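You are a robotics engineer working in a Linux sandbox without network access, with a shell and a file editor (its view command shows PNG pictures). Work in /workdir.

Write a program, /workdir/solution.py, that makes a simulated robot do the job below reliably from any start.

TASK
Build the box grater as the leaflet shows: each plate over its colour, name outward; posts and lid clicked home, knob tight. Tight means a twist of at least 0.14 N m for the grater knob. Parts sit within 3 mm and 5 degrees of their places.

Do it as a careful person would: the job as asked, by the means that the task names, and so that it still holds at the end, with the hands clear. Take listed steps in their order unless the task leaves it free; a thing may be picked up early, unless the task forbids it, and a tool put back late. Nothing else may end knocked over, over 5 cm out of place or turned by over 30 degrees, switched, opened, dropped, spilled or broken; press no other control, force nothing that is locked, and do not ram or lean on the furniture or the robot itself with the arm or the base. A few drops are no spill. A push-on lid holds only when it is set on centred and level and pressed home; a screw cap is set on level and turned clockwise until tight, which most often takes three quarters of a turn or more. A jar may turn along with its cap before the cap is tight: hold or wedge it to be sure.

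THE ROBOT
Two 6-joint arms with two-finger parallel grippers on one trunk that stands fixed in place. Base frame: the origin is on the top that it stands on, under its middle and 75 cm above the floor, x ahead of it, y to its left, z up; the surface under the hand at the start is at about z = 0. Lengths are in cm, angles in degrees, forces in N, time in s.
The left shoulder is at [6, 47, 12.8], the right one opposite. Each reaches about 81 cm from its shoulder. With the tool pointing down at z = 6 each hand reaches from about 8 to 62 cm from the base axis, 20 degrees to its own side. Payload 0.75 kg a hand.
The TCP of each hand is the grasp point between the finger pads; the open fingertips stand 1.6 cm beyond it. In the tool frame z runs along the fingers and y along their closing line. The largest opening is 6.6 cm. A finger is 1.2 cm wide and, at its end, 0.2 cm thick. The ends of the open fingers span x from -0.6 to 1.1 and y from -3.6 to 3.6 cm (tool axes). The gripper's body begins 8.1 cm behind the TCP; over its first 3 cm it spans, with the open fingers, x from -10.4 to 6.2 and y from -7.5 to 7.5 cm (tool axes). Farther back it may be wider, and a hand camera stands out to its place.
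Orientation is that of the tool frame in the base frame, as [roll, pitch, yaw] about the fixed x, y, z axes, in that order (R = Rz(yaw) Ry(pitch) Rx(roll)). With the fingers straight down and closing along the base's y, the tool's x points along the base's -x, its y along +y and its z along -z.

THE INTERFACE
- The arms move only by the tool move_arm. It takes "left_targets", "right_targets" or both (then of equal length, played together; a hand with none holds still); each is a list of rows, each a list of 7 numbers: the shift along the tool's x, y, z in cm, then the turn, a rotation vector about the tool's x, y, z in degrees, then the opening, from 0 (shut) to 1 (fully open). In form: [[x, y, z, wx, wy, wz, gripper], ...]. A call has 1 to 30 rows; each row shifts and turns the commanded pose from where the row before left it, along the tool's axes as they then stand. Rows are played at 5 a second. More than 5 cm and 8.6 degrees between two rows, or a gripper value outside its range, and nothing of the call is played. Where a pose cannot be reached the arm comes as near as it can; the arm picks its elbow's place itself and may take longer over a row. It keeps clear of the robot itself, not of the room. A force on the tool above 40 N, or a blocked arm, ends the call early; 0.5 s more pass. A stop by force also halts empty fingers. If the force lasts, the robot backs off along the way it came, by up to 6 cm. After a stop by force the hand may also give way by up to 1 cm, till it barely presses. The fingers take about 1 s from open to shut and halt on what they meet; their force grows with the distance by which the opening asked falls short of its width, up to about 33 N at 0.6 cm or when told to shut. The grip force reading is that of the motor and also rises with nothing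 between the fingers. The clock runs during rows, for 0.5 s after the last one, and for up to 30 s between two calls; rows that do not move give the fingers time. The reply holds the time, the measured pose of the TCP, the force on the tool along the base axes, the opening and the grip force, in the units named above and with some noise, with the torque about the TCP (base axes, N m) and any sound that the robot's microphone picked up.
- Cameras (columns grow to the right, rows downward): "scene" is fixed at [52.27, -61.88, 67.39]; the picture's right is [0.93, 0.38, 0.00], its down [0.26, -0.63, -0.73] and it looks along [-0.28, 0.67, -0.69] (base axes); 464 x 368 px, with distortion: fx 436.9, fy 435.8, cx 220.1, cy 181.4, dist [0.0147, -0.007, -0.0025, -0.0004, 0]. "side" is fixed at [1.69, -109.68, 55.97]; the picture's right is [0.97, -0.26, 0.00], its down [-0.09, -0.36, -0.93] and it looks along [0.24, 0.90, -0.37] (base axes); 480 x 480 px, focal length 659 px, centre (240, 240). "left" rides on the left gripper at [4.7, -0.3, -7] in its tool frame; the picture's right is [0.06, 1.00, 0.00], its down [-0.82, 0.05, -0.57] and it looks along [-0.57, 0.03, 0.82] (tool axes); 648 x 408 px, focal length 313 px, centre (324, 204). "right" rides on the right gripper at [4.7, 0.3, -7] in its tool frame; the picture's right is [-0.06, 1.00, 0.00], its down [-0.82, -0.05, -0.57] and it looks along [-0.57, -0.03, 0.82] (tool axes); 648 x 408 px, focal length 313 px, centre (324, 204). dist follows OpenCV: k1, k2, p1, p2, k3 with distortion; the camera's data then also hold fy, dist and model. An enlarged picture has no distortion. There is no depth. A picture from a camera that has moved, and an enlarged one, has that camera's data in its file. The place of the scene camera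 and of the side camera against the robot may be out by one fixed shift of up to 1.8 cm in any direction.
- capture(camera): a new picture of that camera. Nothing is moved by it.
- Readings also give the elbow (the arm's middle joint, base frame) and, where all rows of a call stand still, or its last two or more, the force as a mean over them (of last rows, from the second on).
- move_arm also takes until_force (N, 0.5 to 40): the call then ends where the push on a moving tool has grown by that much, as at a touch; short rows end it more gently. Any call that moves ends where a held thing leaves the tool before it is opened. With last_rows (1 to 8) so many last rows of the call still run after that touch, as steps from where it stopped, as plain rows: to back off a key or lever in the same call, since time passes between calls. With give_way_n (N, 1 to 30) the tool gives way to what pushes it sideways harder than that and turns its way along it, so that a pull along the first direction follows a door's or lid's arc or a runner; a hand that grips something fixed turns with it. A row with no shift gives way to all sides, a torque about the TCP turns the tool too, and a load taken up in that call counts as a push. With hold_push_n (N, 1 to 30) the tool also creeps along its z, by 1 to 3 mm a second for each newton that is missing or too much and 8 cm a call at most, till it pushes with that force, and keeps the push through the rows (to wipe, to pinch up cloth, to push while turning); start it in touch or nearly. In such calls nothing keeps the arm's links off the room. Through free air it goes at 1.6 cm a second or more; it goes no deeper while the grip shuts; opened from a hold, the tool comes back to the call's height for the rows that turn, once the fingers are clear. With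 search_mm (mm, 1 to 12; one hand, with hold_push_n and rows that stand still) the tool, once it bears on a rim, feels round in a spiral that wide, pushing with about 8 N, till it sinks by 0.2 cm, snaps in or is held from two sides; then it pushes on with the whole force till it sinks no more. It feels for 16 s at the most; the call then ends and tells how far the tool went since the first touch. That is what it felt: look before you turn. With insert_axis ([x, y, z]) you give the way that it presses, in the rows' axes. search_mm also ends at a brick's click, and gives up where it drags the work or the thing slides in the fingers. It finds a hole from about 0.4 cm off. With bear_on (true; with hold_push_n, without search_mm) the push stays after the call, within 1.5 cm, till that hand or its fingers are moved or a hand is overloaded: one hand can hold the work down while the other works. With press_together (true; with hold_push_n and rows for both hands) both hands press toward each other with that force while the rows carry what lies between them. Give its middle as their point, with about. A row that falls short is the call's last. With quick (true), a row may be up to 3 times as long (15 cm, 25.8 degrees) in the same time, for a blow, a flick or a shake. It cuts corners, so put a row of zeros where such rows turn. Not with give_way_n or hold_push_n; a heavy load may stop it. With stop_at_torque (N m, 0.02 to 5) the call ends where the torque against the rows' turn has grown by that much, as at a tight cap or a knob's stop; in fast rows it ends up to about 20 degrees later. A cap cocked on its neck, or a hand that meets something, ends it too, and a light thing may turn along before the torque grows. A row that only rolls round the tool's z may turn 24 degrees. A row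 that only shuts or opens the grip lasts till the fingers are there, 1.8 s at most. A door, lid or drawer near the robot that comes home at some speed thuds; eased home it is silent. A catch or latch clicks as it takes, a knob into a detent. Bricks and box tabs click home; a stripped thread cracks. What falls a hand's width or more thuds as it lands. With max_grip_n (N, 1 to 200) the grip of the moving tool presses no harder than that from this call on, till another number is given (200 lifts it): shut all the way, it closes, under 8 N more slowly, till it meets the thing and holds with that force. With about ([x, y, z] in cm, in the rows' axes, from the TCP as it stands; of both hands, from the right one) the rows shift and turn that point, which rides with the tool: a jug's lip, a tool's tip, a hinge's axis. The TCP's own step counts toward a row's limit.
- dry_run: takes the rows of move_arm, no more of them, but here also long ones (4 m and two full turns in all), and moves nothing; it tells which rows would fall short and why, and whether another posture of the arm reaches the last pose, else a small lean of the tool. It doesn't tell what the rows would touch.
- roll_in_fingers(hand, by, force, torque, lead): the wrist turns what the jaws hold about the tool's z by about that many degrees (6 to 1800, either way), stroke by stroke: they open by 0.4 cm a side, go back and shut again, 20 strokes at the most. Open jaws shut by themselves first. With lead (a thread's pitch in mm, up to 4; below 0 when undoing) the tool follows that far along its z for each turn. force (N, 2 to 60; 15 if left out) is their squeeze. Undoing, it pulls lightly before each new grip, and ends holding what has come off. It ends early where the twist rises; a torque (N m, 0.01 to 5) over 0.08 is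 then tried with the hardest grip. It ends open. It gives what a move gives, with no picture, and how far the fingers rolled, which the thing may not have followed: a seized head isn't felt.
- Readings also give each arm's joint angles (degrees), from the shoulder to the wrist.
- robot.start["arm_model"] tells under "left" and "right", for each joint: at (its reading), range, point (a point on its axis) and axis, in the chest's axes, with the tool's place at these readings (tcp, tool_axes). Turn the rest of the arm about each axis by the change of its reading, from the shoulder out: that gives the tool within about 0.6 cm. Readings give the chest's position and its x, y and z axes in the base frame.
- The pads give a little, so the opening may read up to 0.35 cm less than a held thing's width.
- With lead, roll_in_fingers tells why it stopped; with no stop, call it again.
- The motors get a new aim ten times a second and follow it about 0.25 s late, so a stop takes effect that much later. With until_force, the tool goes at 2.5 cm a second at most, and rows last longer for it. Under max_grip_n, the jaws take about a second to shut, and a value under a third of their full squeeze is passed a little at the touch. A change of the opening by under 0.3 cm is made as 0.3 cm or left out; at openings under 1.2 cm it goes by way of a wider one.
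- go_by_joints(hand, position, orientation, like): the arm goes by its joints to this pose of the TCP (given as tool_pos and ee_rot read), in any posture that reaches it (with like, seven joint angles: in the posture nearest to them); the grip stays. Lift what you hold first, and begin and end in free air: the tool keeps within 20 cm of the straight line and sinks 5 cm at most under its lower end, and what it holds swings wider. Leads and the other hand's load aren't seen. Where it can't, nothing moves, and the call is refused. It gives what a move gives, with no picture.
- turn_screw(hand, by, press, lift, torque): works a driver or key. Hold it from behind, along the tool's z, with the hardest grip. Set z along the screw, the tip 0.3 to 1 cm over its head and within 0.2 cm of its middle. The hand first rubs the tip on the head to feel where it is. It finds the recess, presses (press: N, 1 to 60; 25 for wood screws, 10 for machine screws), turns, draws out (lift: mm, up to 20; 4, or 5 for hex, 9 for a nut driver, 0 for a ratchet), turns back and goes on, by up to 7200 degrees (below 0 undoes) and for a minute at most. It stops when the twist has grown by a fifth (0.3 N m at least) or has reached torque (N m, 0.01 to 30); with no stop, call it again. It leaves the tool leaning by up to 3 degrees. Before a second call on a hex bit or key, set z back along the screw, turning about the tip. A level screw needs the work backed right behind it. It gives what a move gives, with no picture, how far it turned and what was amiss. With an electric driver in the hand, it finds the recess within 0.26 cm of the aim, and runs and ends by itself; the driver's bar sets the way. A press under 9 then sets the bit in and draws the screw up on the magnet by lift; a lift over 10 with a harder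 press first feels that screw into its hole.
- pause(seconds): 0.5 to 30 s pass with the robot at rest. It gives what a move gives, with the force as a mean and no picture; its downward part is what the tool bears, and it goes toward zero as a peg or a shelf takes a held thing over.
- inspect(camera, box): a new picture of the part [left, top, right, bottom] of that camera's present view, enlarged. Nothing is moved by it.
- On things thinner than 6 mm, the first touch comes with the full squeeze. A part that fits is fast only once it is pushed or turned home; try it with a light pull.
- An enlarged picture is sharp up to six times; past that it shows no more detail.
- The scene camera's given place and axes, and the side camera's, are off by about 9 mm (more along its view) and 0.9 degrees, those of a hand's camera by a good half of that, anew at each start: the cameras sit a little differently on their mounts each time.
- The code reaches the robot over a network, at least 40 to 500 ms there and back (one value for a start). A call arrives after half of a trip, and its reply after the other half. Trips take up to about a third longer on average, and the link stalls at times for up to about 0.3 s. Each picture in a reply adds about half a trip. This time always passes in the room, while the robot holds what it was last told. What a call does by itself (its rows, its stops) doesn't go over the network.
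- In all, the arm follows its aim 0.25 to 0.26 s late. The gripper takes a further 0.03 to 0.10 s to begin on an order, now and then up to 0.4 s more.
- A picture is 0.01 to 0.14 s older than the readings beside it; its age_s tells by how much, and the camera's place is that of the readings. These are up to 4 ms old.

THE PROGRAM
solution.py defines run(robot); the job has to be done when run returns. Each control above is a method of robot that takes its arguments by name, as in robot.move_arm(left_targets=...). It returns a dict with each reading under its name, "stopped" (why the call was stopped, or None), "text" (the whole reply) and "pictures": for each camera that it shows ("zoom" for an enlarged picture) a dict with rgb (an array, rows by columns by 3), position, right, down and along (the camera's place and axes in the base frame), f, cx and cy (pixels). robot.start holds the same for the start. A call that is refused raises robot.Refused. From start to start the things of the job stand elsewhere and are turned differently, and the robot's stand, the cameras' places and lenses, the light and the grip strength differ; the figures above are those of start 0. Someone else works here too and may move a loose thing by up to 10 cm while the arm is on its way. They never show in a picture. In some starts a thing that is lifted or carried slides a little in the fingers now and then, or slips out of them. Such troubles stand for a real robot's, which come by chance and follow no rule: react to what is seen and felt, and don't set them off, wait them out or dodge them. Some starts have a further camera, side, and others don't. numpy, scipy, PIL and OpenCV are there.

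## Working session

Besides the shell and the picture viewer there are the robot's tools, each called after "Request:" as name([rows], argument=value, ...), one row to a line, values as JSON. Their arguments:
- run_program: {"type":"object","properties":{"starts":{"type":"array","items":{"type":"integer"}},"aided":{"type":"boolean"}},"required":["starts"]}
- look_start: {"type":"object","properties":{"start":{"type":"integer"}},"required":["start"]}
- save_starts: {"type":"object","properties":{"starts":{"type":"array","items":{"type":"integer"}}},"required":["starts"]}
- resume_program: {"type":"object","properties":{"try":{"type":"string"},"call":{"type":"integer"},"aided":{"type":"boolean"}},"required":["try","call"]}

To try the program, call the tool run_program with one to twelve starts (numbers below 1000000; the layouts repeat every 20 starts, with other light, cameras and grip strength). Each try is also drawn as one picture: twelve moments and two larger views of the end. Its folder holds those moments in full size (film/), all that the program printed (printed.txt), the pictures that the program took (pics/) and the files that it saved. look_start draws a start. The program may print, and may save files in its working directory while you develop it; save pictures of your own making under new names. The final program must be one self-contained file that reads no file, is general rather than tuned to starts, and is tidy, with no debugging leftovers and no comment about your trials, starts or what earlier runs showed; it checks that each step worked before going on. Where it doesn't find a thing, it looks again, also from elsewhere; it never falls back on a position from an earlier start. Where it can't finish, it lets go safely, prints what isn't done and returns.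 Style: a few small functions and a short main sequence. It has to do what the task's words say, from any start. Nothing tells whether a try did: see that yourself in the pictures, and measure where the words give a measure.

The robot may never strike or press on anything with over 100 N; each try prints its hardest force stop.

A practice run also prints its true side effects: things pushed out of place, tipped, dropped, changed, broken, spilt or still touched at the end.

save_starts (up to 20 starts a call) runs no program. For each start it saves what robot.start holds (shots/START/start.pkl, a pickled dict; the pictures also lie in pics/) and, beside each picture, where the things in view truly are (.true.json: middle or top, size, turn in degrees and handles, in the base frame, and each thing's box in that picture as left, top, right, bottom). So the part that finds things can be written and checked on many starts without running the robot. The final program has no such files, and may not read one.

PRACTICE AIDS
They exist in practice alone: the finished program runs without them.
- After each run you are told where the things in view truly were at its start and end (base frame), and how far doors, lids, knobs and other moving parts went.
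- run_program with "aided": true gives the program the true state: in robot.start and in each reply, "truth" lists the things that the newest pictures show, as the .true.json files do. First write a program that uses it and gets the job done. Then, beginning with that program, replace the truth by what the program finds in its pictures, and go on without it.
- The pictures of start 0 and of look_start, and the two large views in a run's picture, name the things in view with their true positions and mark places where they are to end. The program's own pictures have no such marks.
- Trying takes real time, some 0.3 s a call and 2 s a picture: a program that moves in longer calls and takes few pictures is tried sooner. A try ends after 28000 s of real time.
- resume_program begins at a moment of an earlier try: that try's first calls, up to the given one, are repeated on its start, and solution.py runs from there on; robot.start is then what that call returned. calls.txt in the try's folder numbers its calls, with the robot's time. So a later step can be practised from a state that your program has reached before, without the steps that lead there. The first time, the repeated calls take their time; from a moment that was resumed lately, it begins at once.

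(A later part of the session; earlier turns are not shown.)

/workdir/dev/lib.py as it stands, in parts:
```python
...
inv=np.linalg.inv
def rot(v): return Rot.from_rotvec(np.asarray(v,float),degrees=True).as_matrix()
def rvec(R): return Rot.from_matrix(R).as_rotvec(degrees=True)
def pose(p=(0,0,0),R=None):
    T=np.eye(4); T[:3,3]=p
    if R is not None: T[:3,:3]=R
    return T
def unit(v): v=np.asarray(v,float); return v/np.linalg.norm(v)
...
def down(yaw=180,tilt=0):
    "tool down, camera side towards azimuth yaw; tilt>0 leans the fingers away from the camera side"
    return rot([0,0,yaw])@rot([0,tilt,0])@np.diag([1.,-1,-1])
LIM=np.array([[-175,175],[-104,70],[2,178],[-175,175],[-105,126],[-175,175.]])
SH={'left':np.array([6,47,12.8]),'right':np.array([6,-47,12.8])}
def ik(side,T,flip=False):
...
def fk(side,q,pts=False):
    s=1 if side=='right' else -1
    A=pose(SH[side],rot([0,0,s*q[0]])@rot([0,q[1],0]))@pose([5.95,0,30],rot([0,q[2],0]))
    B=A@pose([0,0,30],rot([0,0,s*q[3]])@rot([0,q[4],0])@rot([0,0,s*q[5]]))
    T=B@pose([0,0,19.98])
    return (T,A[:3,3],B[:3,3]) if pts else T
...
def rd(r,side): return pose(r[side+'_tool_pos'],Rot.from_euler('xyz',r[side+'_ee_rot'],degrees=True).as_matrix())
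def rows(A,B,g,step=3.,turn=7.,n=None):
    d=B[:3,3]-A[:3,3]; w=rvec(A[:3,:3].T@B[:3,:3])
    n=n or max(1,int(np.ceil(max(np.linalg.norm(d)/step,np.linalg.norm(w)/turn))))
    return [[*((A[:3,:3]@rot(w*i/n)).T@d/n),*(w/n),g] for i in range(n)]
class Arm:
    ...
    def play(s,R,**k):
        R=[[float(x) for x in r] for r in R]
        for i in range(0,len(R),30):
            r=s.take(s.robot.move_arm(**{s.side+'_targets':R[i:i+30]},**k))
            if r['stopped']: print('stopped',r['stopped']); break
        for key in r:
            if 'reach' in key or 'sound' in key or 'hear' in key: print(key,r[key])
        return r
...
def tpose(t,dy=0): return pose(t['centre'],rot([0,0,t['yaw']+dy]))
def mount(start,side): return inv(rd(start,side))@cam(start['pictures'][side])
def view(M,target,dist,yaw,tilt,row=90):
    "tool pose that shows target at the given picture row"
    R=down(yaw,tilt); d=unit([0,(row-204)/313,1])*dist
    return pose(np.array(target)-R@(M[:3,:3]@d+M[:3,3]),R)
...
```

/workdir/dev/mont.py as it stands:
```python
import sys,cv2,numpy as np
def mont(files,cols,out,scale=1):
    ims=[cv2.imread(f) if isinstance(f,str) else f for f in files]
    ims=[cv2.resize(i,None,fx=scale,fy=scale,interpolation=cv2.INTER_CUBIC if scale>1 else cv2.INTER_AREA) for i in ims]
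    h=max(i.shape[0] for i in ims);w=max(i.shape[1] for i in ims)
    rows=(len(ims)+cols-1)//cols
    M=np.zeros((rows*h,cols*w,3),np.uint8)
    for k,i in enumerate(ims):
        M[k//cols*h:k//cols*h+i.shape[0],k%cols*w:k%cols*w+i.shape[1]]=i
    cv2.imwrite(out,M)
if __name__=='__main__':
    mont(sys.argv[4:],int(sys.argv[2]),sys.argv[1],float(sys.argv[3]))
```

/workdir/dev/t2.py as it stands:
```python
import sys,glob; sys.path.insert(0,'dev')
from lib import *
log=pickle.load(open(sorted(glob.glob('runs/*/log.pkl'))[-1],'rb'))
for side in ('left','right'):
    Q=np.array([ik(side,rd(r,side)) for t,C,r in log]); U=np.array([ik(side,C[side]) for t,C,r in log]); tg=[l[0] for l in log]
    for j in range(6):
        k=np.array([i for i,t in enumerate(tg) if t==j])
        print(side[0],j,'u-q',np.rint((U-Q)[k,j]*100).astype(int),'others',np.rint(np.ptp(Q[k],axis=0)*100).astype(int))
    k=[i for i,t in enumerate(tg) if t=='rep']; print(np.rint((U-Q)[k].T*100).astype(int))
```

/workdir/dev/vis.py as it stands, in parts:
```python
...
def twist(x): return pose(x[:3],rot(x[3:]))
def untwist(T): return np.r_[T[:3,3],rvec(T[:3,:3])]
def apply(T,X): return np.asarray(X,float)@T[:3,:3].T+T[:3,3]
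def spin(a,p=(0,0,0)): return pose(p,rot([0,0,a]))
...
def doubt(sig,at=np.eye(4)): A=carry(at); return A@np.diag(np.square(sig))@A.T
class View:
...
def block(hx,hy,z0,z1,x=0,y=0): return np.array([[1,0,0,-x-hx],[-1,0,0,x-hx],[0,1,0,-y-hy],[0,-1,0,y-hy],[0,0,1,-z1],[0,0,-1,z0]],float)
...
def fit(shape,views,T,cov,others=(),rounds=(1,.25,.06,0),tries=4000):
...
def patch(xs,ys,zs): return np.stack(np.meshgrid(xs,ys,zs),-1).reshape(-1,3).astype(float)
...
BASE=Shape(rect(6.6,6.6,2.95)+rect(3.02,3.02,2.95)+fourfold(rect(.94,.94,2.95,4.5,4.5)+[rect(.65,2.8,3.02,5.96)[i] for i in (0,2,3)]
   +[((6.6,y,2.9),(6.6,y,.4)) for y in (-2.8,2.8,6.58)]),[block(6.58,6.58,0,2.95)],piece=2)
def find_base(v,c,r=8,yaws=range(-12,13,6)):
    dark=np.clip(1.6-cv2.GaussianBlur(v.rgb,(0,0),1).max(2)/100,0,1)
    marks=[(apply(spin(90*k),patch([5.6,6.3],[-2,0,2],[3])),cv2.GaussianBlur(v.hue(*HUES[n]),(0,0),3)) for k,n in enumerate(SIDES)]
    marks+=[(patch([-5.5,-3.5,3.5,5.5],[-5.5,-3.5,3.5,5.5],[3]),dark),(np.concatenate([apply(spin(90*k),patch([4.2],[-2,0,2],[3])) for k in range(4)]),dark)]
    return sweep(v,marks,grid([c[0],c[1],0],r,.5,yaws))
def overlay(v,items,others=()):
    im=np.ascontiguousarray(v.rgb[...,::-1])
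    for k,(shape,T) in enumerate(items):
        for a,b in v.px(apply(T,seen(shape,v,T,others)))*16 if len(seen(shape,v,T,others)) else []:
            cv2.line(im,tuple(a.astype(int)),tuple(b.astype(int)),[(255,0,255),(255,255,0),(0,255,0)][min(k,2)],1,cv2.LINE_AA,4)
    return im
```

```bash
cd /workdir; python3 dev/t2.py
```

```text
l 0 u-q [  8  -2   4   9  15  20   4  10   6   1   7  21  27  -2   2 -54 -57 -51 -42 -48 -52 -21] others [163  20  18  48  44  58]
l 1 u-q [ 71  61  66  44  46  51  49  55  63  68  74  67  71  76  80 -53 -50 -52 -25 -28 -32 -41] others [11 75 32 72 61 42]
l 2 u-q [  4 -14 -17 -14 -14  -2   0  -6 -11  -8 -30 -27 -27 -25 -22 -92 -96 -73 -83 -81 -88 -70] others [  7  33 138  56  56  28]
l 3 u-q [ 68  56  60  52  58  64  84  90  97 103  22  28  33  44  49  33  27  20  46  39  38  32] others [  9  12  30 173  22  33]
l 4 u-q [ 28  22  30  37  42  52   4   8  10  13  19  25  31  39   5   0   6   0  -6 -13  14   7] others [  9  16  15  41 189  17]
l 5 u-q [ 62  68  75  81 -29 -10  -4   2   8 -37 -38 -32 -11 -12   6 -55 -61 -26 -33 -41 -47 -61] others [  6   8  14  47  46 161]
[[  -5  -50    0  -36   13  -41   10  -36    2  -61    7  -43  -39  -39  -36]
 [  64  -48   69  -64   58  -62   55  -53   73  -38   67  -45  -38  -32  -33]
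 [   3  -87    1  -51    2  -76   11  -73    0 -126  -13 -125 -105 -102  -85]
 [  64   44   62   10   49   42   59   34   51   50   37   40   45   47   47]
 [   5  -28   22  -51   35  -14   16  -34   12   10   33   19   22   23   17]
 [ -16  -90   -1  -47    8  -82    0  -71  -19  -81   10  -78  -75  -75  -71]]
r 0 u-q [ -4   0   0   7  14  16  14  13   9   1   7  -9  -4  -7 -32 -51 -51 -57 -45 -50 -44 -31] others [188  17  28  40  48  51]
r 1 u-q [ 74  62  67  47  41  45  50  56  60  55  45  51  58  37  43 -32 -36 -44 -29 -31 -37 -40] others [ 12 114  13  28  56  24]
r 2 u-q [ 13   9  14  15  15   2   3   6  -1   9  10  14  16   5  15 -83 -87 -85 -72 -78 -77 -73] others [ 14  23 102  23  39  20]
r 3 u-q [57 45 54 60 67 73 79 67 37 44 51 57 42 52 58 19 40 34 30 22 16 10] others [  8  12  44 144  35  17]
r 4 u-q [ 14  21  27  32  38  44  50   1   4  10  16  20  26   9  13 -65 -17 -25 -21 -27 -35 -41] others [  9  11  15  45 134  18]
r 5 u-q [  6  17  23  31  35  32  26  34  40  46  52  59  -6   0   5 -58 -68 -74 -82 -75 -80 -86] others [13  5  8 57 18 96]
[[ 11 -63  -3 -67  -1 -62   4 -41  -6 -46  -3 -77 -71 -72 -71]
 [ 57 -46  54 -38  36 -25  51 -53  28 -43  33 -60 -56 -50 -48]
 [  2 -75   5 -88  21 -95  10 -50  57 -73  47 -37 -28 -21 -12]
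 [ 66  36  75  38  60  48  72  33  67  32  66  52  50  53  54]
 [ 40 -15  28  -9   1  -7  16 -33  -7 -10  -1 -51 -44 -37 -38]
 [ -5 -71 -12 -75  -6 -74  -5 -58 -22 -53 -19 -97 -81 -82 -81]]
```

```bash
cd /workdir; cat > dev/mot.py <<'E'
from vis import *
from scipy.optimize import least_squares
PLAY=np.array([.25,.5,.35,.12,.15,.25])
class Trouble(Exception): pass
def between(A,B,n): 
    w=rvec(A[:3,:3].T@B[:3,:3]); return [pose(A[:3,3]+(B[:3,3]-A[:3,3])*f,A[:3,:3]@rot(w*f)) for f in np.arange(1,n+1)/n]
def lift(T,h,x=0,y=0): return pose([x,y,h])@T
def balls(side,q,gap=6.6):
    "spheres (x, y, z, radius) that cover the hand and the arm"
    T,el,w=fk(side,q,True); g=gap/2
    hand=[(0,s*(g+y),z,r) for s in (-1,1) for y,z,r in ((.3,.8,.9),(.7,-1,1.2),(1.2,-3.5,1.8),(1.4,-6.2,2.2))]
    hand+=[(x,y,-10.3,2.8) for x in (3.6,-.5) for y in (-5,0,5)]+[(-4.5,0,-10.5,3.2),(-7.8,0,-11,3.4),(4.7,0,-7.5,1.3),(0,0,-15,4.5),(0,0,-20,4.5)]
    hand=np.array(hand); f=np.array([.2,.4,.6,.8,1])[:,None]
    return np.r_[np.c_[apply(T,hand[:,:3]),hand[:,3]],np.c_[w+(el-w)*f,[4]*5],np.c_[SH[side]+(el-SH[side])*f,[4.5]*5]]
def room(B,solids):
    return min(((B[:,:3]@P[:,:3].T+P[:,3]).max(1)-B[:,3]).min() for P in solids)
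class Arm:
    def __init__(s,robot,side):
        s.robot=robot; s.side=side; s.zero=np.zeros(6); s.slack=np.zeros(6); s.jaw=1.; s.load=np.zeros((0,4)); s.heard=[]
        s.mount=mount(robot.start,side) if side in robot.start.get('pictures',{}) else None; s.take(robot.start)
    def take(s,r):
        s.r=r; s.read=ik(s.side,rd(r,s.side)); s.gap=r[s.side+'_opening']; s.force=np.array(r[s.side+'_force'])
        for k in r:
            if 'sound' in k or 'hear' in k or 'reach' in k: print('   ',k,':',r[k])
        if r['stopped']: print('    stopped:',r['stopped'])
        return r
    @property
    def q(s): return s.read+s.zero
    @property
    def T(s): return fk(s.side,s.q)
    @property
    def eye(s): return s.T@s.mount
    def body(s,q=None,gap=None):
        q=s.q if q is None else q
        return np.r_[balls(s.side,q,6.6*s.jaw if gap is None and s.jaw>.3 else gap or max(s.gap,.1)),np.c_[apply(fk(s.side,q),s.load[:,:3]),s.load[:,3]]]
    def play(s,aims,still=0,**how):
        "aims: joint angles for the motors, one set a row"
        P=[fk(s.side,u) for u in [s.read+s.slack]+list(aims)]; R=[]
        for A,B in zip(P,P[1:]): R+=rows(A,B,s.jaw,4.8,8.4)
        R=[[float(x) for x in r] for r in R+[[0]*6+[s.jaw]]*still]
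        for i in range(0,len(R),30):
            r=s.take(s.robot.move_arm(**{s.side+'_targets':R[i:i+30]},**how))
            if r['stopped']: s.slack=np.zeros(6); return r
        s.slack=(aims[-1] if len(aims) else ik(s.side,P[0]))-s.read
        return r
    def follow(s,Q,**how):
        Q=np.array([s.q]+list(Q)); lead=PLAY*np.clip(np.diff(Q,axis=0)/.15,-1,1)
        r=s.play(Q[1:]-s.zero+lead,**how); s.slack=np.clip(s.slack,-PLAY*1.6,PLAY*1.6); return r
    def line(s,T,step=1.5,**how):
        A=s.T; n=int(max(np.linalg.norm(T[:3,3]-A[:3,3])/step,np.linalg.norm(rvec(A[:3,:3].T@T[:3,:3]))/step/3))+1
        Q=[ik(s.side,P) for P in between(A,T,n)]
        if any(q is None for q in Q): raise Trouble('out of reach')
        return s.follow(Q,**how)
    def settle(s,T,tip=(0,0,0),tol=.12,tries=8,weigh=(1,1,1)):
        for i in range(tries):
            e=(apply(T,tip)-apply(s.T,tip))*weigh; a=np.linalg.norm(rvec(s.T[:3,:3].T@T[:3,:3]))
            if np.linalg.norm(e)<tol and a<1: break
            s.line(T)
        print('    settle',i,e,round(a,2))
    def grip(s,jaw,**how):
        s.jaw=jaw; return s.take(s.robot.move_arm(**{s.side+'_targets':[[0,0,0,0,0,0,jaw]]},**how))
    def snap(s,X=None,half=None):
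        if X is None: p=s.robot.capture(camera=s.side)['pictures'][s.side]
        else:
            u=apply(inv(s.eye),X); u=u[:,:2]/np.maximum(u[:,2:],1)*313+[324,204]
            lo,hi=u.min(0)-half,u.max(0)+half; h=np.clip(max((hi-lo)/[648,408]),1/6,1)*np.array([324,204])
            c=np.clip((lo+hi)/2,h,[648,408]-h); r=s.robot.inspect(camera=s.side,box=[int(x) for x in np.r_[c-h,c+h]]); p=r['pictures']['zoom']
        v=View(p); N=v.C@inv(s.mount0); v.q=ik(s.side,N); v.side=s.side; v.C=fk(s.side,v.q+s.zero)@s.mount; v.jaw=s.jaw
        return v
def slack_of(side,q):
    return -99 if q is None else min((q-LIM[:,0]).min(),(LIM[:,1]-q).min(),q[4]-8,q[2]-22,140-q[2],q[1]+45)
class Cell:
    def __init__(s,robot):
        s.left,s.right=Arm(robot,'left'),Arm(robot,'right')
        for a in (s.left,s.right): a.mount0=a.mount.copy()
        s.things={'table':[block(200,200,-50,0)],'trunk':[block(5,5,0,100,-1,0)]}
    def other(s,arm): return s.right if arm is s.left else s.left
    def clearance(s,arm,q,skip=(),gap=None,alone=False):
        B=arm.body(q,gap); d=room(B,[P for k,v in s.things.items() if k not in skip for P in v])
        if alone: return d
        O=s.other(arm).body()
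        return min(d,(np.linalg.norm(B[:,None,:3]-O[:,:3],axis=2)-B[:,None,3]-O[:,3]).min()-1)
    def travel(s,arm,T,speed=3.5,skip=()):
        a,b=arm.q,ik(arm.side,T)
        if slack_of(arm.side,b)<0: raise Trouble('out of reach')
        need=min(2,s.clearance(arm,a,skip)-.3,s.clearance(arm,b,skip)-.3); rng=np.random.default_rng(1); A=arm.T
        def leg(p,q):
            n=int(np.abs(p-q).max()/2.5)+1; return [p+(q-p)*i/n for i in range(1,n+1)]
        for k in range(300):
            via=[]
            if k:
                out=unit(SH[arm.side]-(A[:3,3]+T[:3,3])/2)*[1,1,0]; spread=min(k/3,10); h=rng.uniform(0,3+2*spread,2)
                via=[ik(arm.side,pose(rng.normal(0,spread/3,3)+[0,0,z]+out*rng.uniform(0,2*spread))@P) for P,z in zip((A,T),h)]
                if min(slack_of(arm.side,q) for q in via)<0: continue
            W=[a]+via+[b]; Q=sum((leg(p,q) for p,q in zip(W,W[1:])),[])
            if all(s.clearance(arm,q,skip)>=need for q in Q[::-1]): break
        else: raise Trouble('no free way')
        Q=np.array([a]+Q); P=[fk(arm.side,q) for q in Q]
        d=np.r_[0,np.cumsum([max(np.linalg.norm(p[:3,3]-q[:3,3]),np.linalg.norm(rvec(p[:3,:3].T@q[:3,:3]))/2.2)+1e-6 for p,q in zip(P,P[1:])])]
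        n=int(d[-1]/speed*1.25)+2; t=np.arange(1,n+1)/n; t=t-np.sin(2*np.pi*t)/(2*np.pi)*.25-0
        t=np.cumsum(np.minimum(1,np.minimum(np.arange(1,n+1),np.arange(n,0,-1))/3)); t/=t[-1]
        r=arm.follow(np.c_[tuple(np.interp(t*d[-1],d,c) for c in Q.T)])
        if r['stopped']: raise Trouble(r['stopped'])
    def vantage(s,arm,X,dist,yaw,tilt,row=120,need=2.5):
        best=None
        for dy in (0,-12,12,-25,25,-40,40):
            for dt in (0,10,-10,20):
                for dd in (0,4,-3,8):
                    T=view(arm.mount,X,dist+dd,yaw+dy,tilt+dt,row); q=ik(arm.side,T); cost=abs(dy)/12+abs(dt)/10+abs(dd)/3.5
                    if (best is None or cost<best[0]) and slack_of(arm.side,q)>4 and s.clearance(arm,q)>need: best=cost,T
        if best is None: raise Trouble('no place to look from')
        return best[1]
    def park(s,arm):
        sg=1 if arm is s.left else -1
        s.travel(arm,pose([24,sg*32,27],down(180-sg*30,10)))
def corners(hx,hy,z0,z1): return patch([-hx,hx],[-hy,hy],[z0,z1])
def calibrate(cell,sights,B):
    arms=[cell.left,cell.right]
    def miss(x):
        out=[x[:24]/np.tile([1,.4,.4,2,2,3,.4,.4,.4,.4,.4,.4],2)]
        for side,q,M,W in sights:
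            k=12*(side=='right'); a=arms[k//12]
            out.append(W@untwist(inv(fk(side,q+x[k:k+6])@a.mount0@twist(x[k+6:k+12])@M)@spin(x[26],[*x[24:26],0])))
        return np.concatenate(out)
    r=least_squares(miss,np.r_[np.zeros(24),B[:2,3],rvec(B[:3,:3])[2]],loss='soft_l1',f_scale=2); x=r.x
    for k,a in zip((0,12),arms): a.zero=x[k:k+6]; a.mount=a.mount0@twist(x[k+6:k+12])
    print('cal',x[:12],x[12:24],x[24:],np.abs(r.fun[24:]).reshape(-1,6).max(1))
    return spin(x[26],[*x[24:26],0])
def sight(v,B):
    F=fit(BASE,[v],B,doubt([.4,.4,.8,3.5,3.5,3.5],pose([0,0,3])))
    F=fit(BASE,[v],F.T,doubt([.2,.2,.4,2,2,2],pose([0,0,3])),rounds=(.6,.1,0))
    return F,(v.side,v.q,inv(v.C)@F.T,np.linalg.cholesky(inv(F.cov+doubt([.03,.03,.03,.06,.06,.06]))).T)
_n=[0]
def show(name,v,items=(),others=()):
    _n[0]+=1; cv2.imwrite(f'dbg{_n[0]:03d}_{name}.jpg',overlay(v,items,others),[1,92]); v2=object.__new__(View); v2.__dict__={k:x for k,x in v.__dict__.items() if k!='img'}
    pickle.dump((v2,[T for s,T in items]),open(f'dbg{_n[0]:03d}_{name}.pkl','wb'))
def load(f):
    v,T=pickle.load(open(f,'rb')); v.img=np.sqrt(v.rgb.astype(np.float32)+4); return v,T
def state(cell,**k): pickle.dump(dict(k,things=cell.things,arms={a.side:{n:x for n,x in a.__dict__.items() if n not in('robot','r')} for a in (cell.left,cell.right)}),open(k.get('name','state')+'.pkl','wb')); print('STATE',k.get('name'),'time',max(cell.left.r['time'],cell.right.r['time']))
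def restore(robot,f):
    d=pickle.load(open(f,'rb')); cell=object.__new__(Cell); cell.things=d['things']
    for side,x in d['arms'].items():
        a=object.__new__(Arm); a.__dict__=x; a.robot=robot; a.r={'time':0}; setattr(cell,side,a)
    return cell,d
def survey(cell):
    L,R=cell.left,cell.right; cell.things['stuff']=[block(22,45,0,17,36,-5)]; cell.things['leaflet']=[block(20,60,0,27,70,0)]
    cell.park(L); sights=[]; B=None
    cell.travel(R,pose([25,-12,29],down(180,5))); v=R.snap(); B,sc=find_base(v,[29,-7],12); F,_=sight(v,B); B=spin(rvec(F.T[:3,:3])[2],[*F.T[:2,3],0]); show('first',v,[(BASE,F.T)]); print(sc,F.share,B[:3,3])
    for arm,plan in ((R,[(170,0),(150,15),(225,25),(285,25),(310,5),(240,-5)]),(L,[(190,10),(140,30),(80,35),(40,20),(110,5)])):
        cell.park(cell.other(arm))
        for yaw,tilt in plan:
            cell.travel(arm,cell.vantage(arm,B[:3,3]+[0,0,3],31,yaw,tilt,105,2)); v=arm.snap(apply(B,corners(6.6,6.6,0,3)),25)
            F,sg=sight(v,find_base(v,B[:3,3],4)[0]); show('cal',v,[(BASE,F.T)]); print(arm.side,arm.q,F.share)
            if F.share>.8: sights.append(sg)
    return calibrate(cell,sights,B)
E
cat > solution.py <<'E'
import sys; sys.path.insert(0,'/workdir/dev')
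from mot import *
def run(robot):
    cell=Cell(robot); B=survey(cell); L,R=cell.left,cell.right
    X=B[:3,3]
    for yaw,tilt,d,row in ((180,15,(9,21,6),120),(100,20,(9,21,6),120)):
        cell.travel(L,cell.vantage(L,X+d,32,yaw,tilt,row)); show('posts',L.snap())
    cell.park(L)
    for yaw,tilt,d,row in ((180,15,(3,-19,6),120),(270,15,(3,-19,6),120)):
        cell.travel(R,cell.vantage(R,X+d,32,yaw,tilt,row)); show('plates',R.snap())
    state(cell,B=B,name='s1')
E
```

```text
(no output)
```

Request:
run_program(starts=[1,8])

```text
start 1: the program crashed; ended at 3 s after 1 calls; force stops 0; side effects: none; picture: runs/008_start1/film.png
truly, at the start (base frame, cm): grater base middle [31.0, -12.0, 1.5], turned -90.0 degrees; coarse grating plate middle [38.5, -30.5, 7.3], turned -92.0 degrees; medium grating plate middle [26.5, -30.0, 7.3], turned -92.0 degrees; fine grating plate middle [44.5, -30.8, 7.3], turned -92.0 degrees; zest grating plate middle [32.5, -30.3, 7.3], turned -92.0 degrees; grooved post middle [43.0, 17.1, 8.8], turned -90.0 degrees; grooved post middle [43.0, 12.1, 8.8], turned -90.0 degrees; grooved post middle [43.0, 7.1, 8.8], turned -90.0 degrees; grooved post middle [43.0, 2.1, 8.8], turned -90.0 degrees; grater lid middle [31.3, 15.0, 3.0], turned -171.0 degrees; grater knob middle [43.7, 29.5, 1.9], turned -2.0 degrees; grater frame board middle [34.5, 9.6, 1.4], turned -90.0 degrees; grater plate board middle [35.6, -34.4, 1.4], turned -92.0 degrees; grater leaflet middle [61.6, -14.1, 13.3], turned -89.0 degrees; checked towel middle [64.1, 35.4, 1.9], its own corners [[60.2, 45.6, 0.1], [54.9, 36.1, 0.1], [71.9, 30.1, 1.0], [72.2, 33.5, 0.1]], 22% lying open
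truly, at the end (base frame, cm): grater base middle [31.0, -12.0, 1.5], turned -90.0 degrees; coarse grating plate middle [38.5, -30.5, 7.3], turned -92.0 degrees; medium grating plate middle [26.5, -30.0, 7.3], turned -92.0 degrees; fine grating plate middle [44.5, -30.8, 7.3], turned -92.0 degrees; zest grating plate middle [32.5, -30.3, 7.3], turned -92.0 degrees; grooved post middle [43.0, 17.1, 8.8], turned -90.0 degrees; grooved post middle [43.0, 12.1, 8.8], turned -90.0 degrees; grooved post middle [43.0, 7.1, 8.8], turned -90.0 degrees; grooved post middle [43.0, 2.1, 8.8], turned -90.0 degrees; grater lid middle [31.3, 15.0, 3.0], turned -171.0 degrees; grater knob middle [43.7, 29.5, 1.9], turned -2.0 degrees; grater plate board middle [35.6, -34.4, 1.4], turned -92.0 degrees; grater leaflet middle [61.6, -14.1, 13.3], turned -89.0 degrees; grater frame board middle [34.5, 9.6, 1.4], turned -90.0 degrees
    stopped: stopped in row 11 (left hand): the arm was blocked (upper arm on something outside); the commanded pose is now the measured one
Traceback (most recent call last):
  File "solution.py", line 4, in run
    cell=Cell(robot); B=survey(cell); L,R=cell.left,cell.right
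                        ~~~~~~^^^^^^
  File "/workdir/dev/mot.py", line 147, in survey
    cell.park(L); sights=[]; B=None
    ~~~~~~~~~^^^
  File "/workdir/dev/mot.py", line 115, in park
    s.travel(arm,pose([24,sg*32,27],down(180-sg*30,10)))
    ~~~~~~~~^^^^^^^^^^^^^^^^^^^^^^^^^^^^^^^^^^^^^^^^^^^^
  File "/workdir/dev/mot.py", line 103, in travel
    if r['stopped']: raise Trouble(r['stopped'])
                     ^^^^^^^^^^^^^^^^^^^^^^^^^^^
mot.Trouble: stopped in row 11 (left hand): the arm was blocked (upper arm on something outside); the commanded pose is now the measured one

start 8: the program crashed; ended at 3 s after 1 calls; force stops 0; side effects: none; picture: runs/008_start8/film.png
truly, at the start (base frame, cm): grater base middle [31.0, -12.0, 1.5], turned -90.0 degrees; coarse grating plate middle [39.1, -31.0, 7.3], turned -90.0 degrees; medium grating plate middle [27.1, -30.9, 7.3], turned -90.0 degrees; fine grating plate middle [45.1, -31.0, 7.3], turned -90.0 degrees; zest grating plate middle [33.1, -31.0, 7.3], turned -90.0 degrees; grooved post middle [41.9, 16.2, 8.8], turned -91.0 degrees; grooved post middle [41.8, 11.2, 8.8], turned -91.0 degrees; grooved post middle [41.7, 6.2, 8.8], turned -91.0 degrees; grooved post middle [41.6, 1.2, 8.8], turned -91.0 degrees; grater lid middle [25.8, 22.0, 2.8], turned -119.0 degrees; grater knob middle [44.4, 28.2, 1.9], turned -26.0 degrees; grater frame board middle [33.3, 8.8, 1.4], turned -91.0 degrees; grater plate board middle [36.4, -35.0, 1.4], turned -90.0 degrees; grater leaflet middle [62.0, -12.9, 13.3], turned -89.0 degrees; checked towel middle [64.1, 35.4, 1.9], its own corners [[60.2, 45.6, 0.1], [54.8, 36.1, 0.1], [71.9, 30.1, 1.0], [72.2, 33.5, 0.1]], 22% lying open
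truly, at the end (base frame, cm): grater base middle [31.0, -12.0, 1.5], turned -90.0 degrees; coarse grating plate middle [39.1, -31.0, 7.3], turned -90.0 degrees; medium grating plate middle [27.1, -30.9, 7.3], turned -90.0 degrees; fine grating plate middle [45.1, -31.0, 7.3], turned -90.0 degrees; zest grating plate middle [33.1, -31.0, 7.3], turned -90.0 degrees; grooved post middle [41.9, 16.2, 8.8], turned -91.0 degrees; grooved post middle [41.8, 11.2, 8.8], turned -91.0 degrees; grooved post middle [41.7, 6.2, 8.8], turned -91.0 degrees; grooved post middle [41.6, 1.2, 8.8], turned -91.0 degrees; grater lid middle [25.8, 22.0, 2.8], turned -119.0 degrees; grater knob middle [44.4, 28.2, 1.9], turned -26.0 degrees; grater plate board middle [36.4, -35.0, 1.4], turned -90.0 degrees; grater frame board middle [33.3, 8.8, 1.4], turned -91.0 degrees; grater leaflet middle [62.0, -12.9, 13.3], turned -89.0 degrees
    stopped: stopped in row 11 (left hand): the arm was blocked (upper arm on something outside); the commanded pose is now the measured one
Traceback (most recent call last):
  File "solution.py", line 4, in run
    cell=Cell(robot); B=survey(cell); L,R=cell.left,cell.right
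                        ~~~~~~^^^^^^
  File "/workdir/dev/mot.py", line 147, in survey
    cell.park(L); sights=[]; B=None
    ~~~~~~~~~^^^
  File "/workdir/dev/mot.py", line 115, in park
    s.travel(arm,pose([24,sg*32,27],down(180-sg*30,10)))
    ~~~~~~~~^^^^^^^^^^^^^^^^^^^^^^^^^^^^^^^^^^^^^^^^^^^^
  File "/workdir/dev/mot.py", line 103, in travel
    if r['stopped']: raise Trouble(r['stopped'])
                     ^^^^^^^^^^^^^^^^^^^^^^^^^^^
mot.Trouble: stopped in row 11 (left hand): the arm was blocked (upper arm on something outside); the commanded pose is now the measured one
```

```bash
cd /workdir; python3 -c "
import sys; sys.path.insert(0,'dev')
from mot import *
for T in (pose([24,32,27],down(150,10)),pose([22,35,26],down(180)),pose([25,30,26],down(180))):
    q=ik('left',T); print(q,fk('left',q,True)[1:])
"; ls runs/008_start8/film; python3 dev/mont.py dev/m1.png 3 1 runs/008_start8/film/11*.png runs/008_start1/film/11*.png shots/7/pics/000_scene.png
```

```text
[ 41.5  -29.49 110.21  -1.98  89.47  11.35] (array([-1.18, 53.35, 41.84]), array([21.  , 33.73, 46.68]))
[ 36.87 -29.72 111.72   0.    98.    36.87] (array([-1.77, 52.82, 41.8 ]), array([22.  , 35.  , 45.98]))
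[ 41.82 -19.42 103.86  -0.    95.56  41.82] (array([ 2.75, 49.91, 43.07]), array([25.  , 30.  , 45.98]))
00_0s.png
01_0s.png
02_0s.png
03_0s.png
04_0s.png
05_0s.png
06_3s.png
07_3s.png
08_3s.png
09_3s.png
10_3s.png
11_3s.png
```

View /workdir/dev/m1.png

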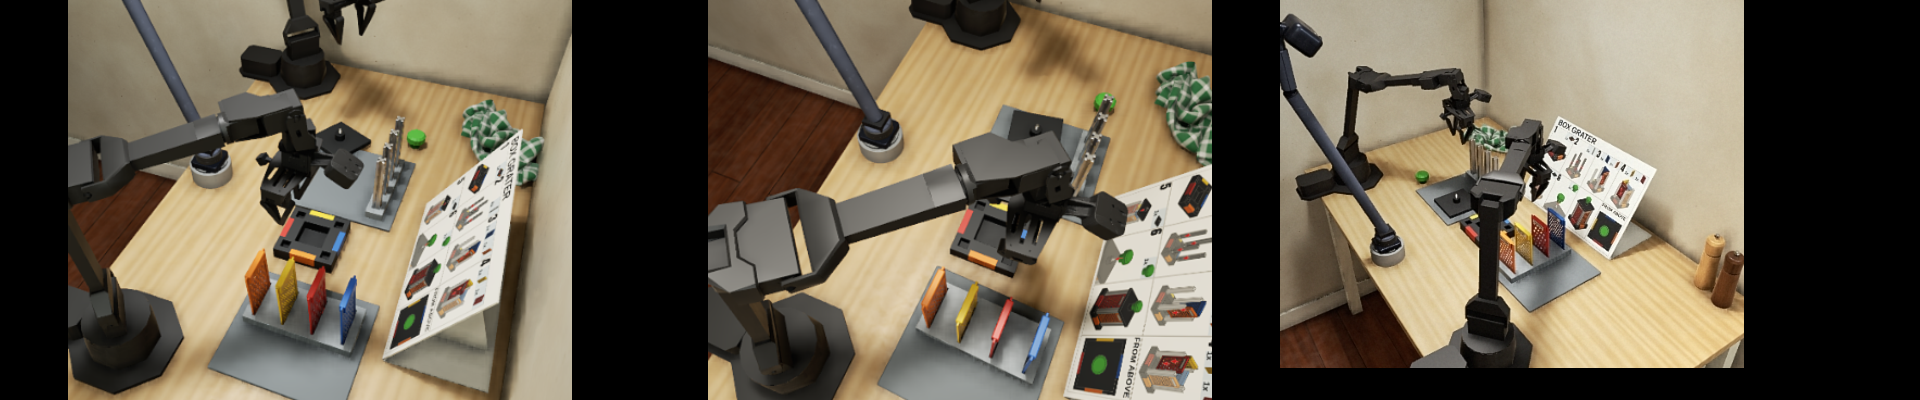

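```bash
cd /workdir; python3 - <<'E'
s=open('dev/mot.py').read()
s=s.replace("np.c_[SH[side]+(el-SH[side])*f,[4.5]*5]]","np.c_[SH[side]+30*f*(rot([0,0,q[0]*(1 if side=='right' else -1)])@rot([0,q[1],0]))[:,2],[3.5]*5]]")
s=s.replace("'trunk':[block(5,5,0,100,-1,0)]}","'trunk':[block(5,5,0,100,-1,0)],'walls':[block(200,20,0,200,0,78.5)]}")
s=s.replace("pose([24,sg*32,27],down(180-sg*30,10))","pose([33,sg*31,27],down(180-sg*25,10))")
open('dev/mot.py','w').write(s)
E
```

```text
(no output)
```

Request:
run_program(starts=[1,8])

```text
start 1: the program ran to its end; ended at 63 s after 36 calls; force stops 0; side effects: none; picture: runs/009_start1/film.png
truly, at the start (base frame, cm): grater base middle [31.0, -12.0, 1.5], turned -90.0 degrees; coarse grating plate middle [38.5, -30.5, 7.3], turned -92.0 degrees; medium grating plate middle [26.5, -30.0, 7.3], turned -92.0 degrees; fine grating plate middle [44.5, -30.8, 7.3], turned -92.0 degrees; zest grating plate middle [32.5, -30.3, 7.3], turned -92.0 degrees; grooved post middle [43.0, 17.1, 8.8], turned -90.0 degrees; grooved post middle [43.0, 12.1, 8.8], turned -90.0 degrees; grooved post middle [43.0, 7.1, 8.8], turned -90.0 degrees; grooved post middle [43.0, 2.1, 8.8], turned -90.0 degrees; grater lid middle [31.3, 15.0, 3.0], turned -171.0 degrees; grater knob middle [43.7, 29.5, 1.9], turned -2.0 degrees; grater frame board middle [34.5, 9.6, 1.4], turned -90.0 degrees; grater plate board middle [35.6, -34.4, 1.4], turned -92.0 degrees; grater leaflet middle [61.6, -14.1, 13.3], turned -89.0 degrees; checked towel middle [64.1, 35.4, 1.9], its own corners [[60.2, 45.6, 0.1], [54.9, 36.1, 0.1], [71.9, 30.1, 1.0], [72.2, 33.5, 0.1]], 22% lying open
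truly, at the end (base frame, cm): grater base middle [31.0, -12.0, 1.5], turned -90.0 degrees; coarse grating plate middle [38.5, -30.5, 7.3], turned -92.0 degrees; medium grating plate middle [26.5, -30.0, 7.3], turned -92.0 degrees; fine grating plate middle [44.5, -30.8, 7.3], turned -92.0 degrees; zest grating plate middle [32.5, -30.3, 7.3], turned -92.0 degrees; grooved post middle [43.0, 17.1, 8.8], turned -90.0 degrees; grooved post middle [43.0, 12.1, 8.8], turned -90.0 degrees; grooved post middle [43.0, 7.1, 8.8], turned -90.0 degrees; grooved post middle [43.0, 2.1, 8.8], turned -90.0 degrees; grater lid middle [31.3, 15.0, 3.0], turned -171.0 degrees; grater knob middle [43.7, 29.5, 1.9], turned -2.0 degrees; grater plate board middle [35.6, -34.4, 1.4], turned -92.0 degrees; grater frame board middle [34.5, 9.6, 1.4], turned -90.0 degrees; checked towel middle [64.1, 35.4, 1.9], its own corners [[60.2, 45.6, 0.1], [54.9, 36.1, 0.1], [71.9, 30.1, 1.0], [72.2, 33.5, 0.1]], 22% lying open; grater leaflet middle [61.6, -14.1, 13.3], turned -89.0 degrees
0.8002746778064305 1.0 [ 31.42 -12.25   0.  ]
right [60.06 12.05 68.87 -0.45 99.13 69.69] 1.0
right [ 74.07  17.88  65.45 -14.72 100.28 102.01] 0.9777777777777777
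right [ 63.85 -27.25 121.84  -8.78  61.31  21.54] 1.0
right [ 22.76  -4.3  101.32  25.66  80.61 -85.58] 0.9886363636363636
right [ 42.69  11.7   70.3    4.83  97.55 -86.65] 0.9787234042553191
right [ 54.13  13.21  66.32  -1.02 105.19  -6.12] 1.0
    left hand out of reach, approached as far as the arm can : row 15 (row 15: the arm would meet the robot's body; short by 0.9 cm and 0.0 degrees)
left [ 76.77  30.42  47.27 -14.77  90.39  44.73] 1.0
    left hand out of reach, approached as far as the arm can : row 2 (row 2: the arm would meet the robot's body; short by 0.4 cm and 2.0 degrees)
left [ 76.78  29.1   50.6  -13.55  86.18  40.78] 1.0
left [ 51.66  23.76  63.34  19.42  76.33 -49.43] 1.0
left [ 54.68  29.47  49.87  14.45  86.19 -44.18] 1.0
left [66.17 29.52 46.94  0.67 88.55 -4.  ] 1.0
cal [ 0.21  0.04  0.25 -0.4  -1.02  2.28 -0.16  0.65  0.61 -0.19 -0.14 -0.13] [ 0.67  0.03  0.18 -1.8  -0.49 -2.57  0.12 -0.27 -1.44  0.6  -0.11 -0.14] [ 30.95 -12.15   0.25] [1.37 1.45 1.22 1.54 1.   1.   0.46 0.48 1.09 0.49 1.1 ]
STATE s1 time 62.4

start 8: the program ran to its end; ended at 63 s after 36 calls; force stops 0; side effects: none; picture: runs/009_start8/film.png
truly, at the start (base frame, cm): grater base middle [31.0, -12.0, 1.5], turned -90.0 degrees; coarse grating plate middle [39.1, -31.0, 7.3], turned -90.0 degrees; medium grating plate middle [27.1, -30.9, 7.3], turned -90.0 degrees; fine grating plate middle [45.1, -31.0, 7.3], turned -90.0 degrees; zest grating plate middle [33.1, -31.0, 7.3], turned -90.0 degrees; grooved post middle [41.9, 16.2, 8.8], turned -91.0 degrees; grooved post middle [41.8, 11.2, 8.8], turned -91.0 degrees; grooved post middle [41.7, 6.2, 8.8], turned -91.0 degrees; grooved post middle [41.6, 1.2, 8.8], turned -91.0 degrees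; grater lid middle [25.8, 22.0, 2.8], turned -119.0 degrees; grater knob middle [44.4, 28.2, 1.9], turned -26.0 degrees; grater frame board middle [33.3, 8.8, 1.4], turned -91.0 degrees; grater plate board middle [36.4, -35.0, 1.4], turned -90.0 degrees; grater leaflet middle [62.0, -12.9, 13.3], turned -89.0 degrees; checked towel middle [64.1, 35.4, 1.9], its own corners [[60.2, 45.6, 0.1], [54.8, 36.1, 0.1], [71.9, 30.1, 1.0], [72.2, 33.5, 0.1]], 22% lying open
truly, at the end (base frame, cm): grater base middle [31.0, -12.0, 1.5], turned -90.0 degrees; coarse grating plate middle [39.1, -31.0, 7.3], turned -90.0 degrees; medium grating plate middle [27.1, -30.9, 7.3], turned -90.0 degrees; fine grating plate middle [45.1, -31.0, 7.3], turned -90.0 degrees; zest grating plate middle [33.1, -31.0, 7.3], turned -90.0 degrees; grooved post middle [41.9, 16.2, 8.8], turned -91.0 degrees; grooved post middle [41.8, 11.2, 8.8], turned -91.0 degrees; grooved post middle [41.7, 6.2, 8.8], turned -91.0 degrees; grooved post middle [41.6, 1.2, 8.8], turned -91.0 degrees; grater lid middle [25.8, 22.0, 2.8], turned -119.0 degrees; grater knob middle [44.4, 28.2, 1.9], turned -26.0 degrees; grater plate board middle [36.4, -35.0, 1.4], turned -90.0 degrees; grater frame board middle [33.3, 8.8, 1.4], turned -91.0 degrees; checked towel middle [64.1, 35.4, 1.9], its own corners [[60.2, 45.6, 0.1], [54.8, 36.1, 0.1], [71.9, 30.1, 1.0], [72.2, 33.5, 0.1]], 22% lying open; grater leaflet middle [62.0, -12.9, 13.3], turned -89.0 degrees
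0.8006492100821601 1.0 [ 30.38 -10.8    0.  ]
right [61.93 14.21 66.54 -0.29 99.8  71.58] 1.0
right [ 76.01  20.52  62.38 -14.97 101.5  103.45] 0.9888888888888889
right [ 68.14 -25.31 120.74 -11.03  61.53  26.88] 1.0
right [ 26.59  -4.56 101.86  25.08  79.19 -82.57] 1.0
right [ 45.46  12.23  70.51   5.27  97.24 -84.  ] 1.0
right [ 56.76  14.96  64.9   -0.57 105.52  -3.88] 1.0
    left hand out of reach, approached as far as the arm can : row 14 (row 14: the arm would meet the robot's body; short by 1.3 cm and 0.0 degrees)
left [ 76.58  25.1   56.18 -14.79  87.06  45.65] 1.0
    left hand out of reach, approached as far as the arm can : row 1 (row 1: the arm would meet the robot's body; short by 0.5 cm and 3.0 degrees)
left [ 76.59  25.06  56.21 -14.83  86.39  45.78] 0.9888888888888889
left [ 52.15  20.63  69.46  18.81  74.36 -49.58] 1.0
left [ 55.13  24.6   57.69  13.89  83.14 -44.89] 1.0
left [66.58 24.48 55.24  0.42 85.18 -3.43] 1.0
cal [ 0.52  0.01 -0.12  0.46 -1.2  -2.01 -0.18  0.22  0.09  0.51 -0.17 -0.05] [-0.21  0.02  0.36 -0.84  0.84  3.22 -0.13  0.23 -0.23  0.18 -0.04  0.05] [ 30.73 -12.37  -0.13] [0.69 1.1  0.98 0.83 0.67 1.17 0.46 0.48 0.5  0.39 0.6 ]
STATE s1 time 62.1
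```

```bash
cd /workdir; cp -r runs/009_start1/s1.pkl dev/s1_1.pkl; python3 dev/mont.py dev/m1.png 2 1 runs/009_start8/dbg*p{osts,lates}.jpg; cat > solution.py <<'E'
import sys,re; sys.path.insert(0,'/workdir/dev')
from mot import *
def run(robot):
    cell=Cell(robot); L,R=cell.left,cell.right
    cell.things['stuff']=[block(22,45,0,17,36,-5)]; cell.park(L)
    for yaw,tilt in ((180,0),(180,45),(270,40),(0,-45)):
      for z in (18,30):
        out=[]
        for y in (-25,-15,-8,-2,3):
            Rm=down(yaw,tilt); w=np.array([27,y,z+14]); A=pose(w+19.98*Rm[:,2],Rm)
            if slack_of('right',ik('right',A))<-15: out.append((y,None)); continue
            rr=rows(R.T,A,1,n=1)+rows(A,lift(A,0,-24),1,n=24)
            t=robot.dry_run(right_targets=[[float(x) for x in r] for r in rr])['text']
            m=re.search(r'\(row (\d+): ([^;]*)',t)
            out.append((y,27-(int(m[1])-1),m[2][-12:]) if m else (y,'ok'))
        print(yaw,tilt,'wrist z',z+14,out)
E
```

```text
(no output)
```

Request:
run_program(starts=[13])

```text
start 13: the program ran to its end; ended at 11 s after 37 calls; force stops 0; side effects: none; picture: runs/010_start13/film.png
truly, at the start (base frame, cm): grater base middle [26.2, -0.8, 1.5], turned -91.0 degrees; coarse grating plate middle [33.6, -20.8, 7.3], turned -91.0 degrees; medium grating plate middle [21.6, -20.6, 7.3], turned -91.0 degrees; fine grating plate middle [39.6, -20.9, 7.3], turned -91.0 degrees; zest grating plate middle [27.6, -20.7, 7.3], turned -91.0 degrees; grooved post middle [38.0, 27.1, 8.8], turned -90.0 degrees; grooved post middle [38.0, 22.1, 8.8], turned -90.0 degrees; grooved post middle [38.0, 17.1, 8.8], turned -90.0 degrees; grooved post middle [38.0, 12.1, 8.8], turned -90.0 degrees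; grater lid middle [24.5, 15.6, 3.0], turned -90.0 degrees; grater knob middle [30.6, 38.8, 1.9], turned 17.0 degrees; grater frame board middle [29.5, 19.6, 1.4], turned -90.0 degrees; grater plate board middle [30.8, -24.7, 1.4], turned -91.0 degrees; grater leaflet middle [55.8, 3.0, 13.3], turned -90.0 degrees
truly, at the end (base frame, cm): grater base middle [26.2, -0.8, 1.5], turned -91.0 degrees; coarse grating plate middle [33.6, -20.8, 7.3], turned -91.0 degrees; medium grating plate middle [21.6, -20.6, 7.3], turned -91.0 degrees; fine grating plate middle [39.6, -20.9, 7.3], turned -91.0 degrees; zest grating plate middle [27.6, -20.7, 7.3], turned -91.0 degrees; grooved post middle [38.0, 27.1, 8.8], turned -90.0 degrees; grooved post middle [38.0, 22.1, 8.8], turned -90.0 degrees; grooved post middle [38.0, 17.1, 8.8], turned -90.0 degrees; grooved post middle [38.0, 12.1, 8.8], turned -90.0 degrees; grater lid middle [24.5, 15.6, 3.0], turned -90.0 degrees; grater knob middle [30.6, 38.8, 1.9], turned 17.0 degrees; grater frame board middle [29.5, 19.6, 1.4], turned -90.0 degrees; grater plate board middle [30.8, -24.7, 1.4], turned -91.0 degrees; grater leaflet middle [55.8, 3.0, 13.3], turned -90.0 degrees; checked towel middle [59.1, 45.4, 1.9], its own corners [[55.2, 55.6, 0.1], [49.8, 46.1, 0.1], [66.9, 40.1, 1.0], [67.2, 43.5, 0.1]], 22% lying open
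180 0 wrist z 32 [(-25, 10, "robot's body"), (-15, 13, "robot's body"), (-8, 14, "robot's body"), (-2, 16, "robot's body"), (3, 17, "robot's body")]
180 0 wrist z 44 [(-25, 11, "robot's body"), (-15, 13, "robot's body"), (-8, 14, "robot's body"), (-2, 16, "robot's body"), (3, None)]
180 45 wrist z 32 [(-25, 10, "robot's body"), (-15, 13, "robot's body"), (-8, 15, "robot's body"), (-2, 16, "robot's body"), (3, 17, "robot's body")]
180 45 wrist z 44 [(-25, 11, "robot's body"), (-15, 13, "robot's body"), (-8, 15, "robot's body"), (-2, 16, "robot's body"), (3, None)]
270 40 wrist z 32 [(-25, 10, "robot's body"), (-15, 13, "robot's body"), (-8, 14, "robot's body"), (-2, 16, "robot's body"), (3, 17, "robot's body")]
270 40 wrist z 44 [(-25, 11, "robot's body"), (-15, 13, "robot's body"), (-8, 15, "robot's body"), (-2, 16, "robot's body"), (3, None)]
0 -45 wrist z 32 [(-25, 10, "robot's body"), (-15, 13, "robot's body"), (-8, 14, "robot's body"), (-2, 16, "robot's body"), (3, 27, 'he shoulder)')]
0 -45 wrist z 44 [(-25, 11, "robot's body"), (-15, 13, "robot's body"), (-8, 27, 'he shoulder)'), (-2, 27, 'he shoulder)'), (3, None)]
```

View /workdir/dev/m1.png

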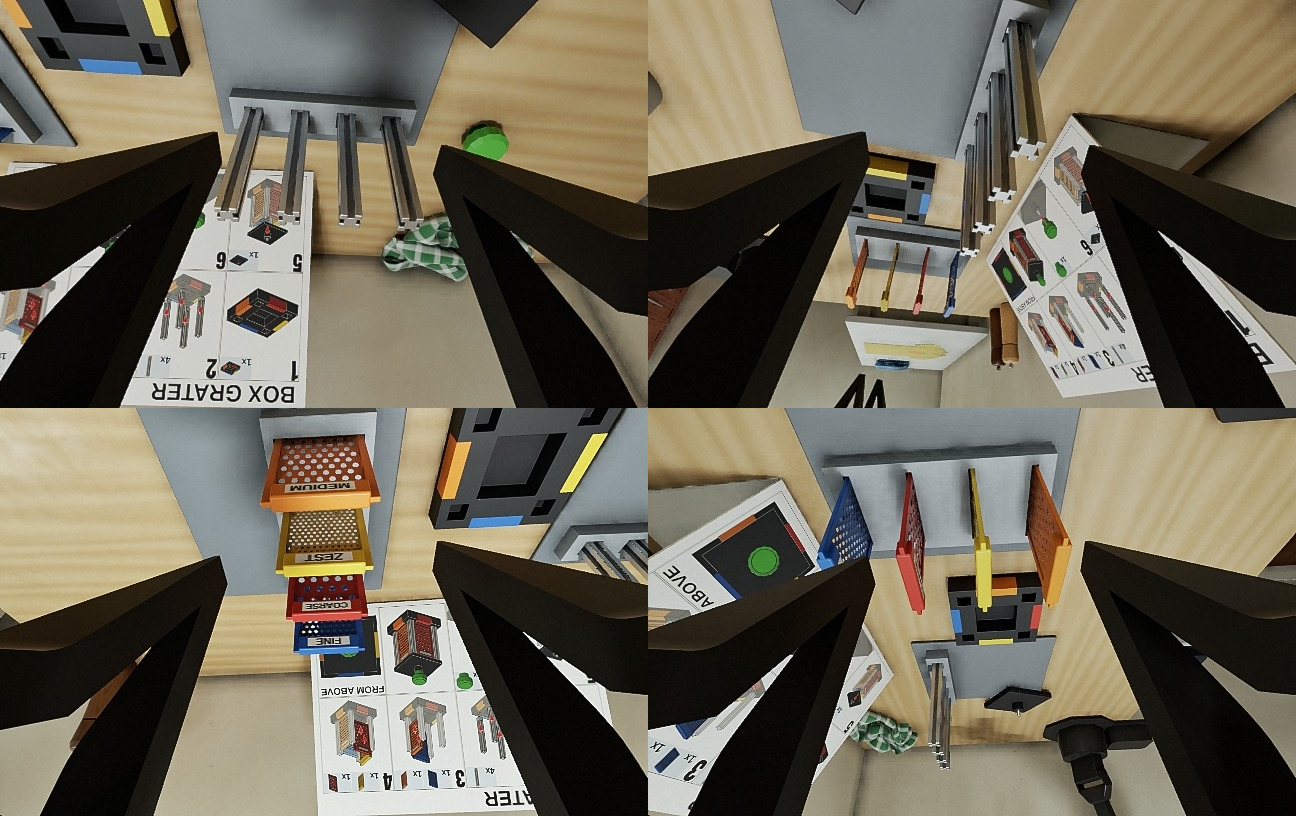

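```bash
cd /workdir; cat > dev/t6.py <<'E'
import sys,glob; sys.path.insert(0,'dev')
from mot import *
from mont import mont
def rectify(v,T,hx,hy,s=25):
    xs=np.arange(-hx,hx,1/s); ys=np.arange(hy,-hy,-1/s); X=np.stack(np.meshgrid(xs,ys),-1); X=np.concatenate([X,0*X[...,:1]],-1)
    im=cv2.remap(np.ascontiguousarray(v.rgb[...,::-1]),v.px(apply(T,X)).astype(np.float32),None,cv2.INTER_CUBIC)
    for x in range(-int(hx),int(hx)+1):
        for y in range(-int(hy),int(hy)+1): cv2.circle(im,(int((x+hx)*s),int((hy-y)*s)),2 if x%5==0 and y%5==0 else 1,(0,0,255) if x or y else (0,255,0),-1)
    return im
if __name__=='__main__':
  f=sorted(glob.glob('runs/009_start1/dbg*p*.pkl')); V=[load(x)[0] for x in f]
  d=np.array([-.05,-.15,0])
  mont([rectify(V[0],spin(0,d+[43,9.6,2.8]),14,12,22),rectify(V[3],spin(-2,d+[35.5,-30.4,2.8]),14,12,22)],2,'dev/m1.png')
E
python3 dev/t6.py
```

```text
(no output)
```

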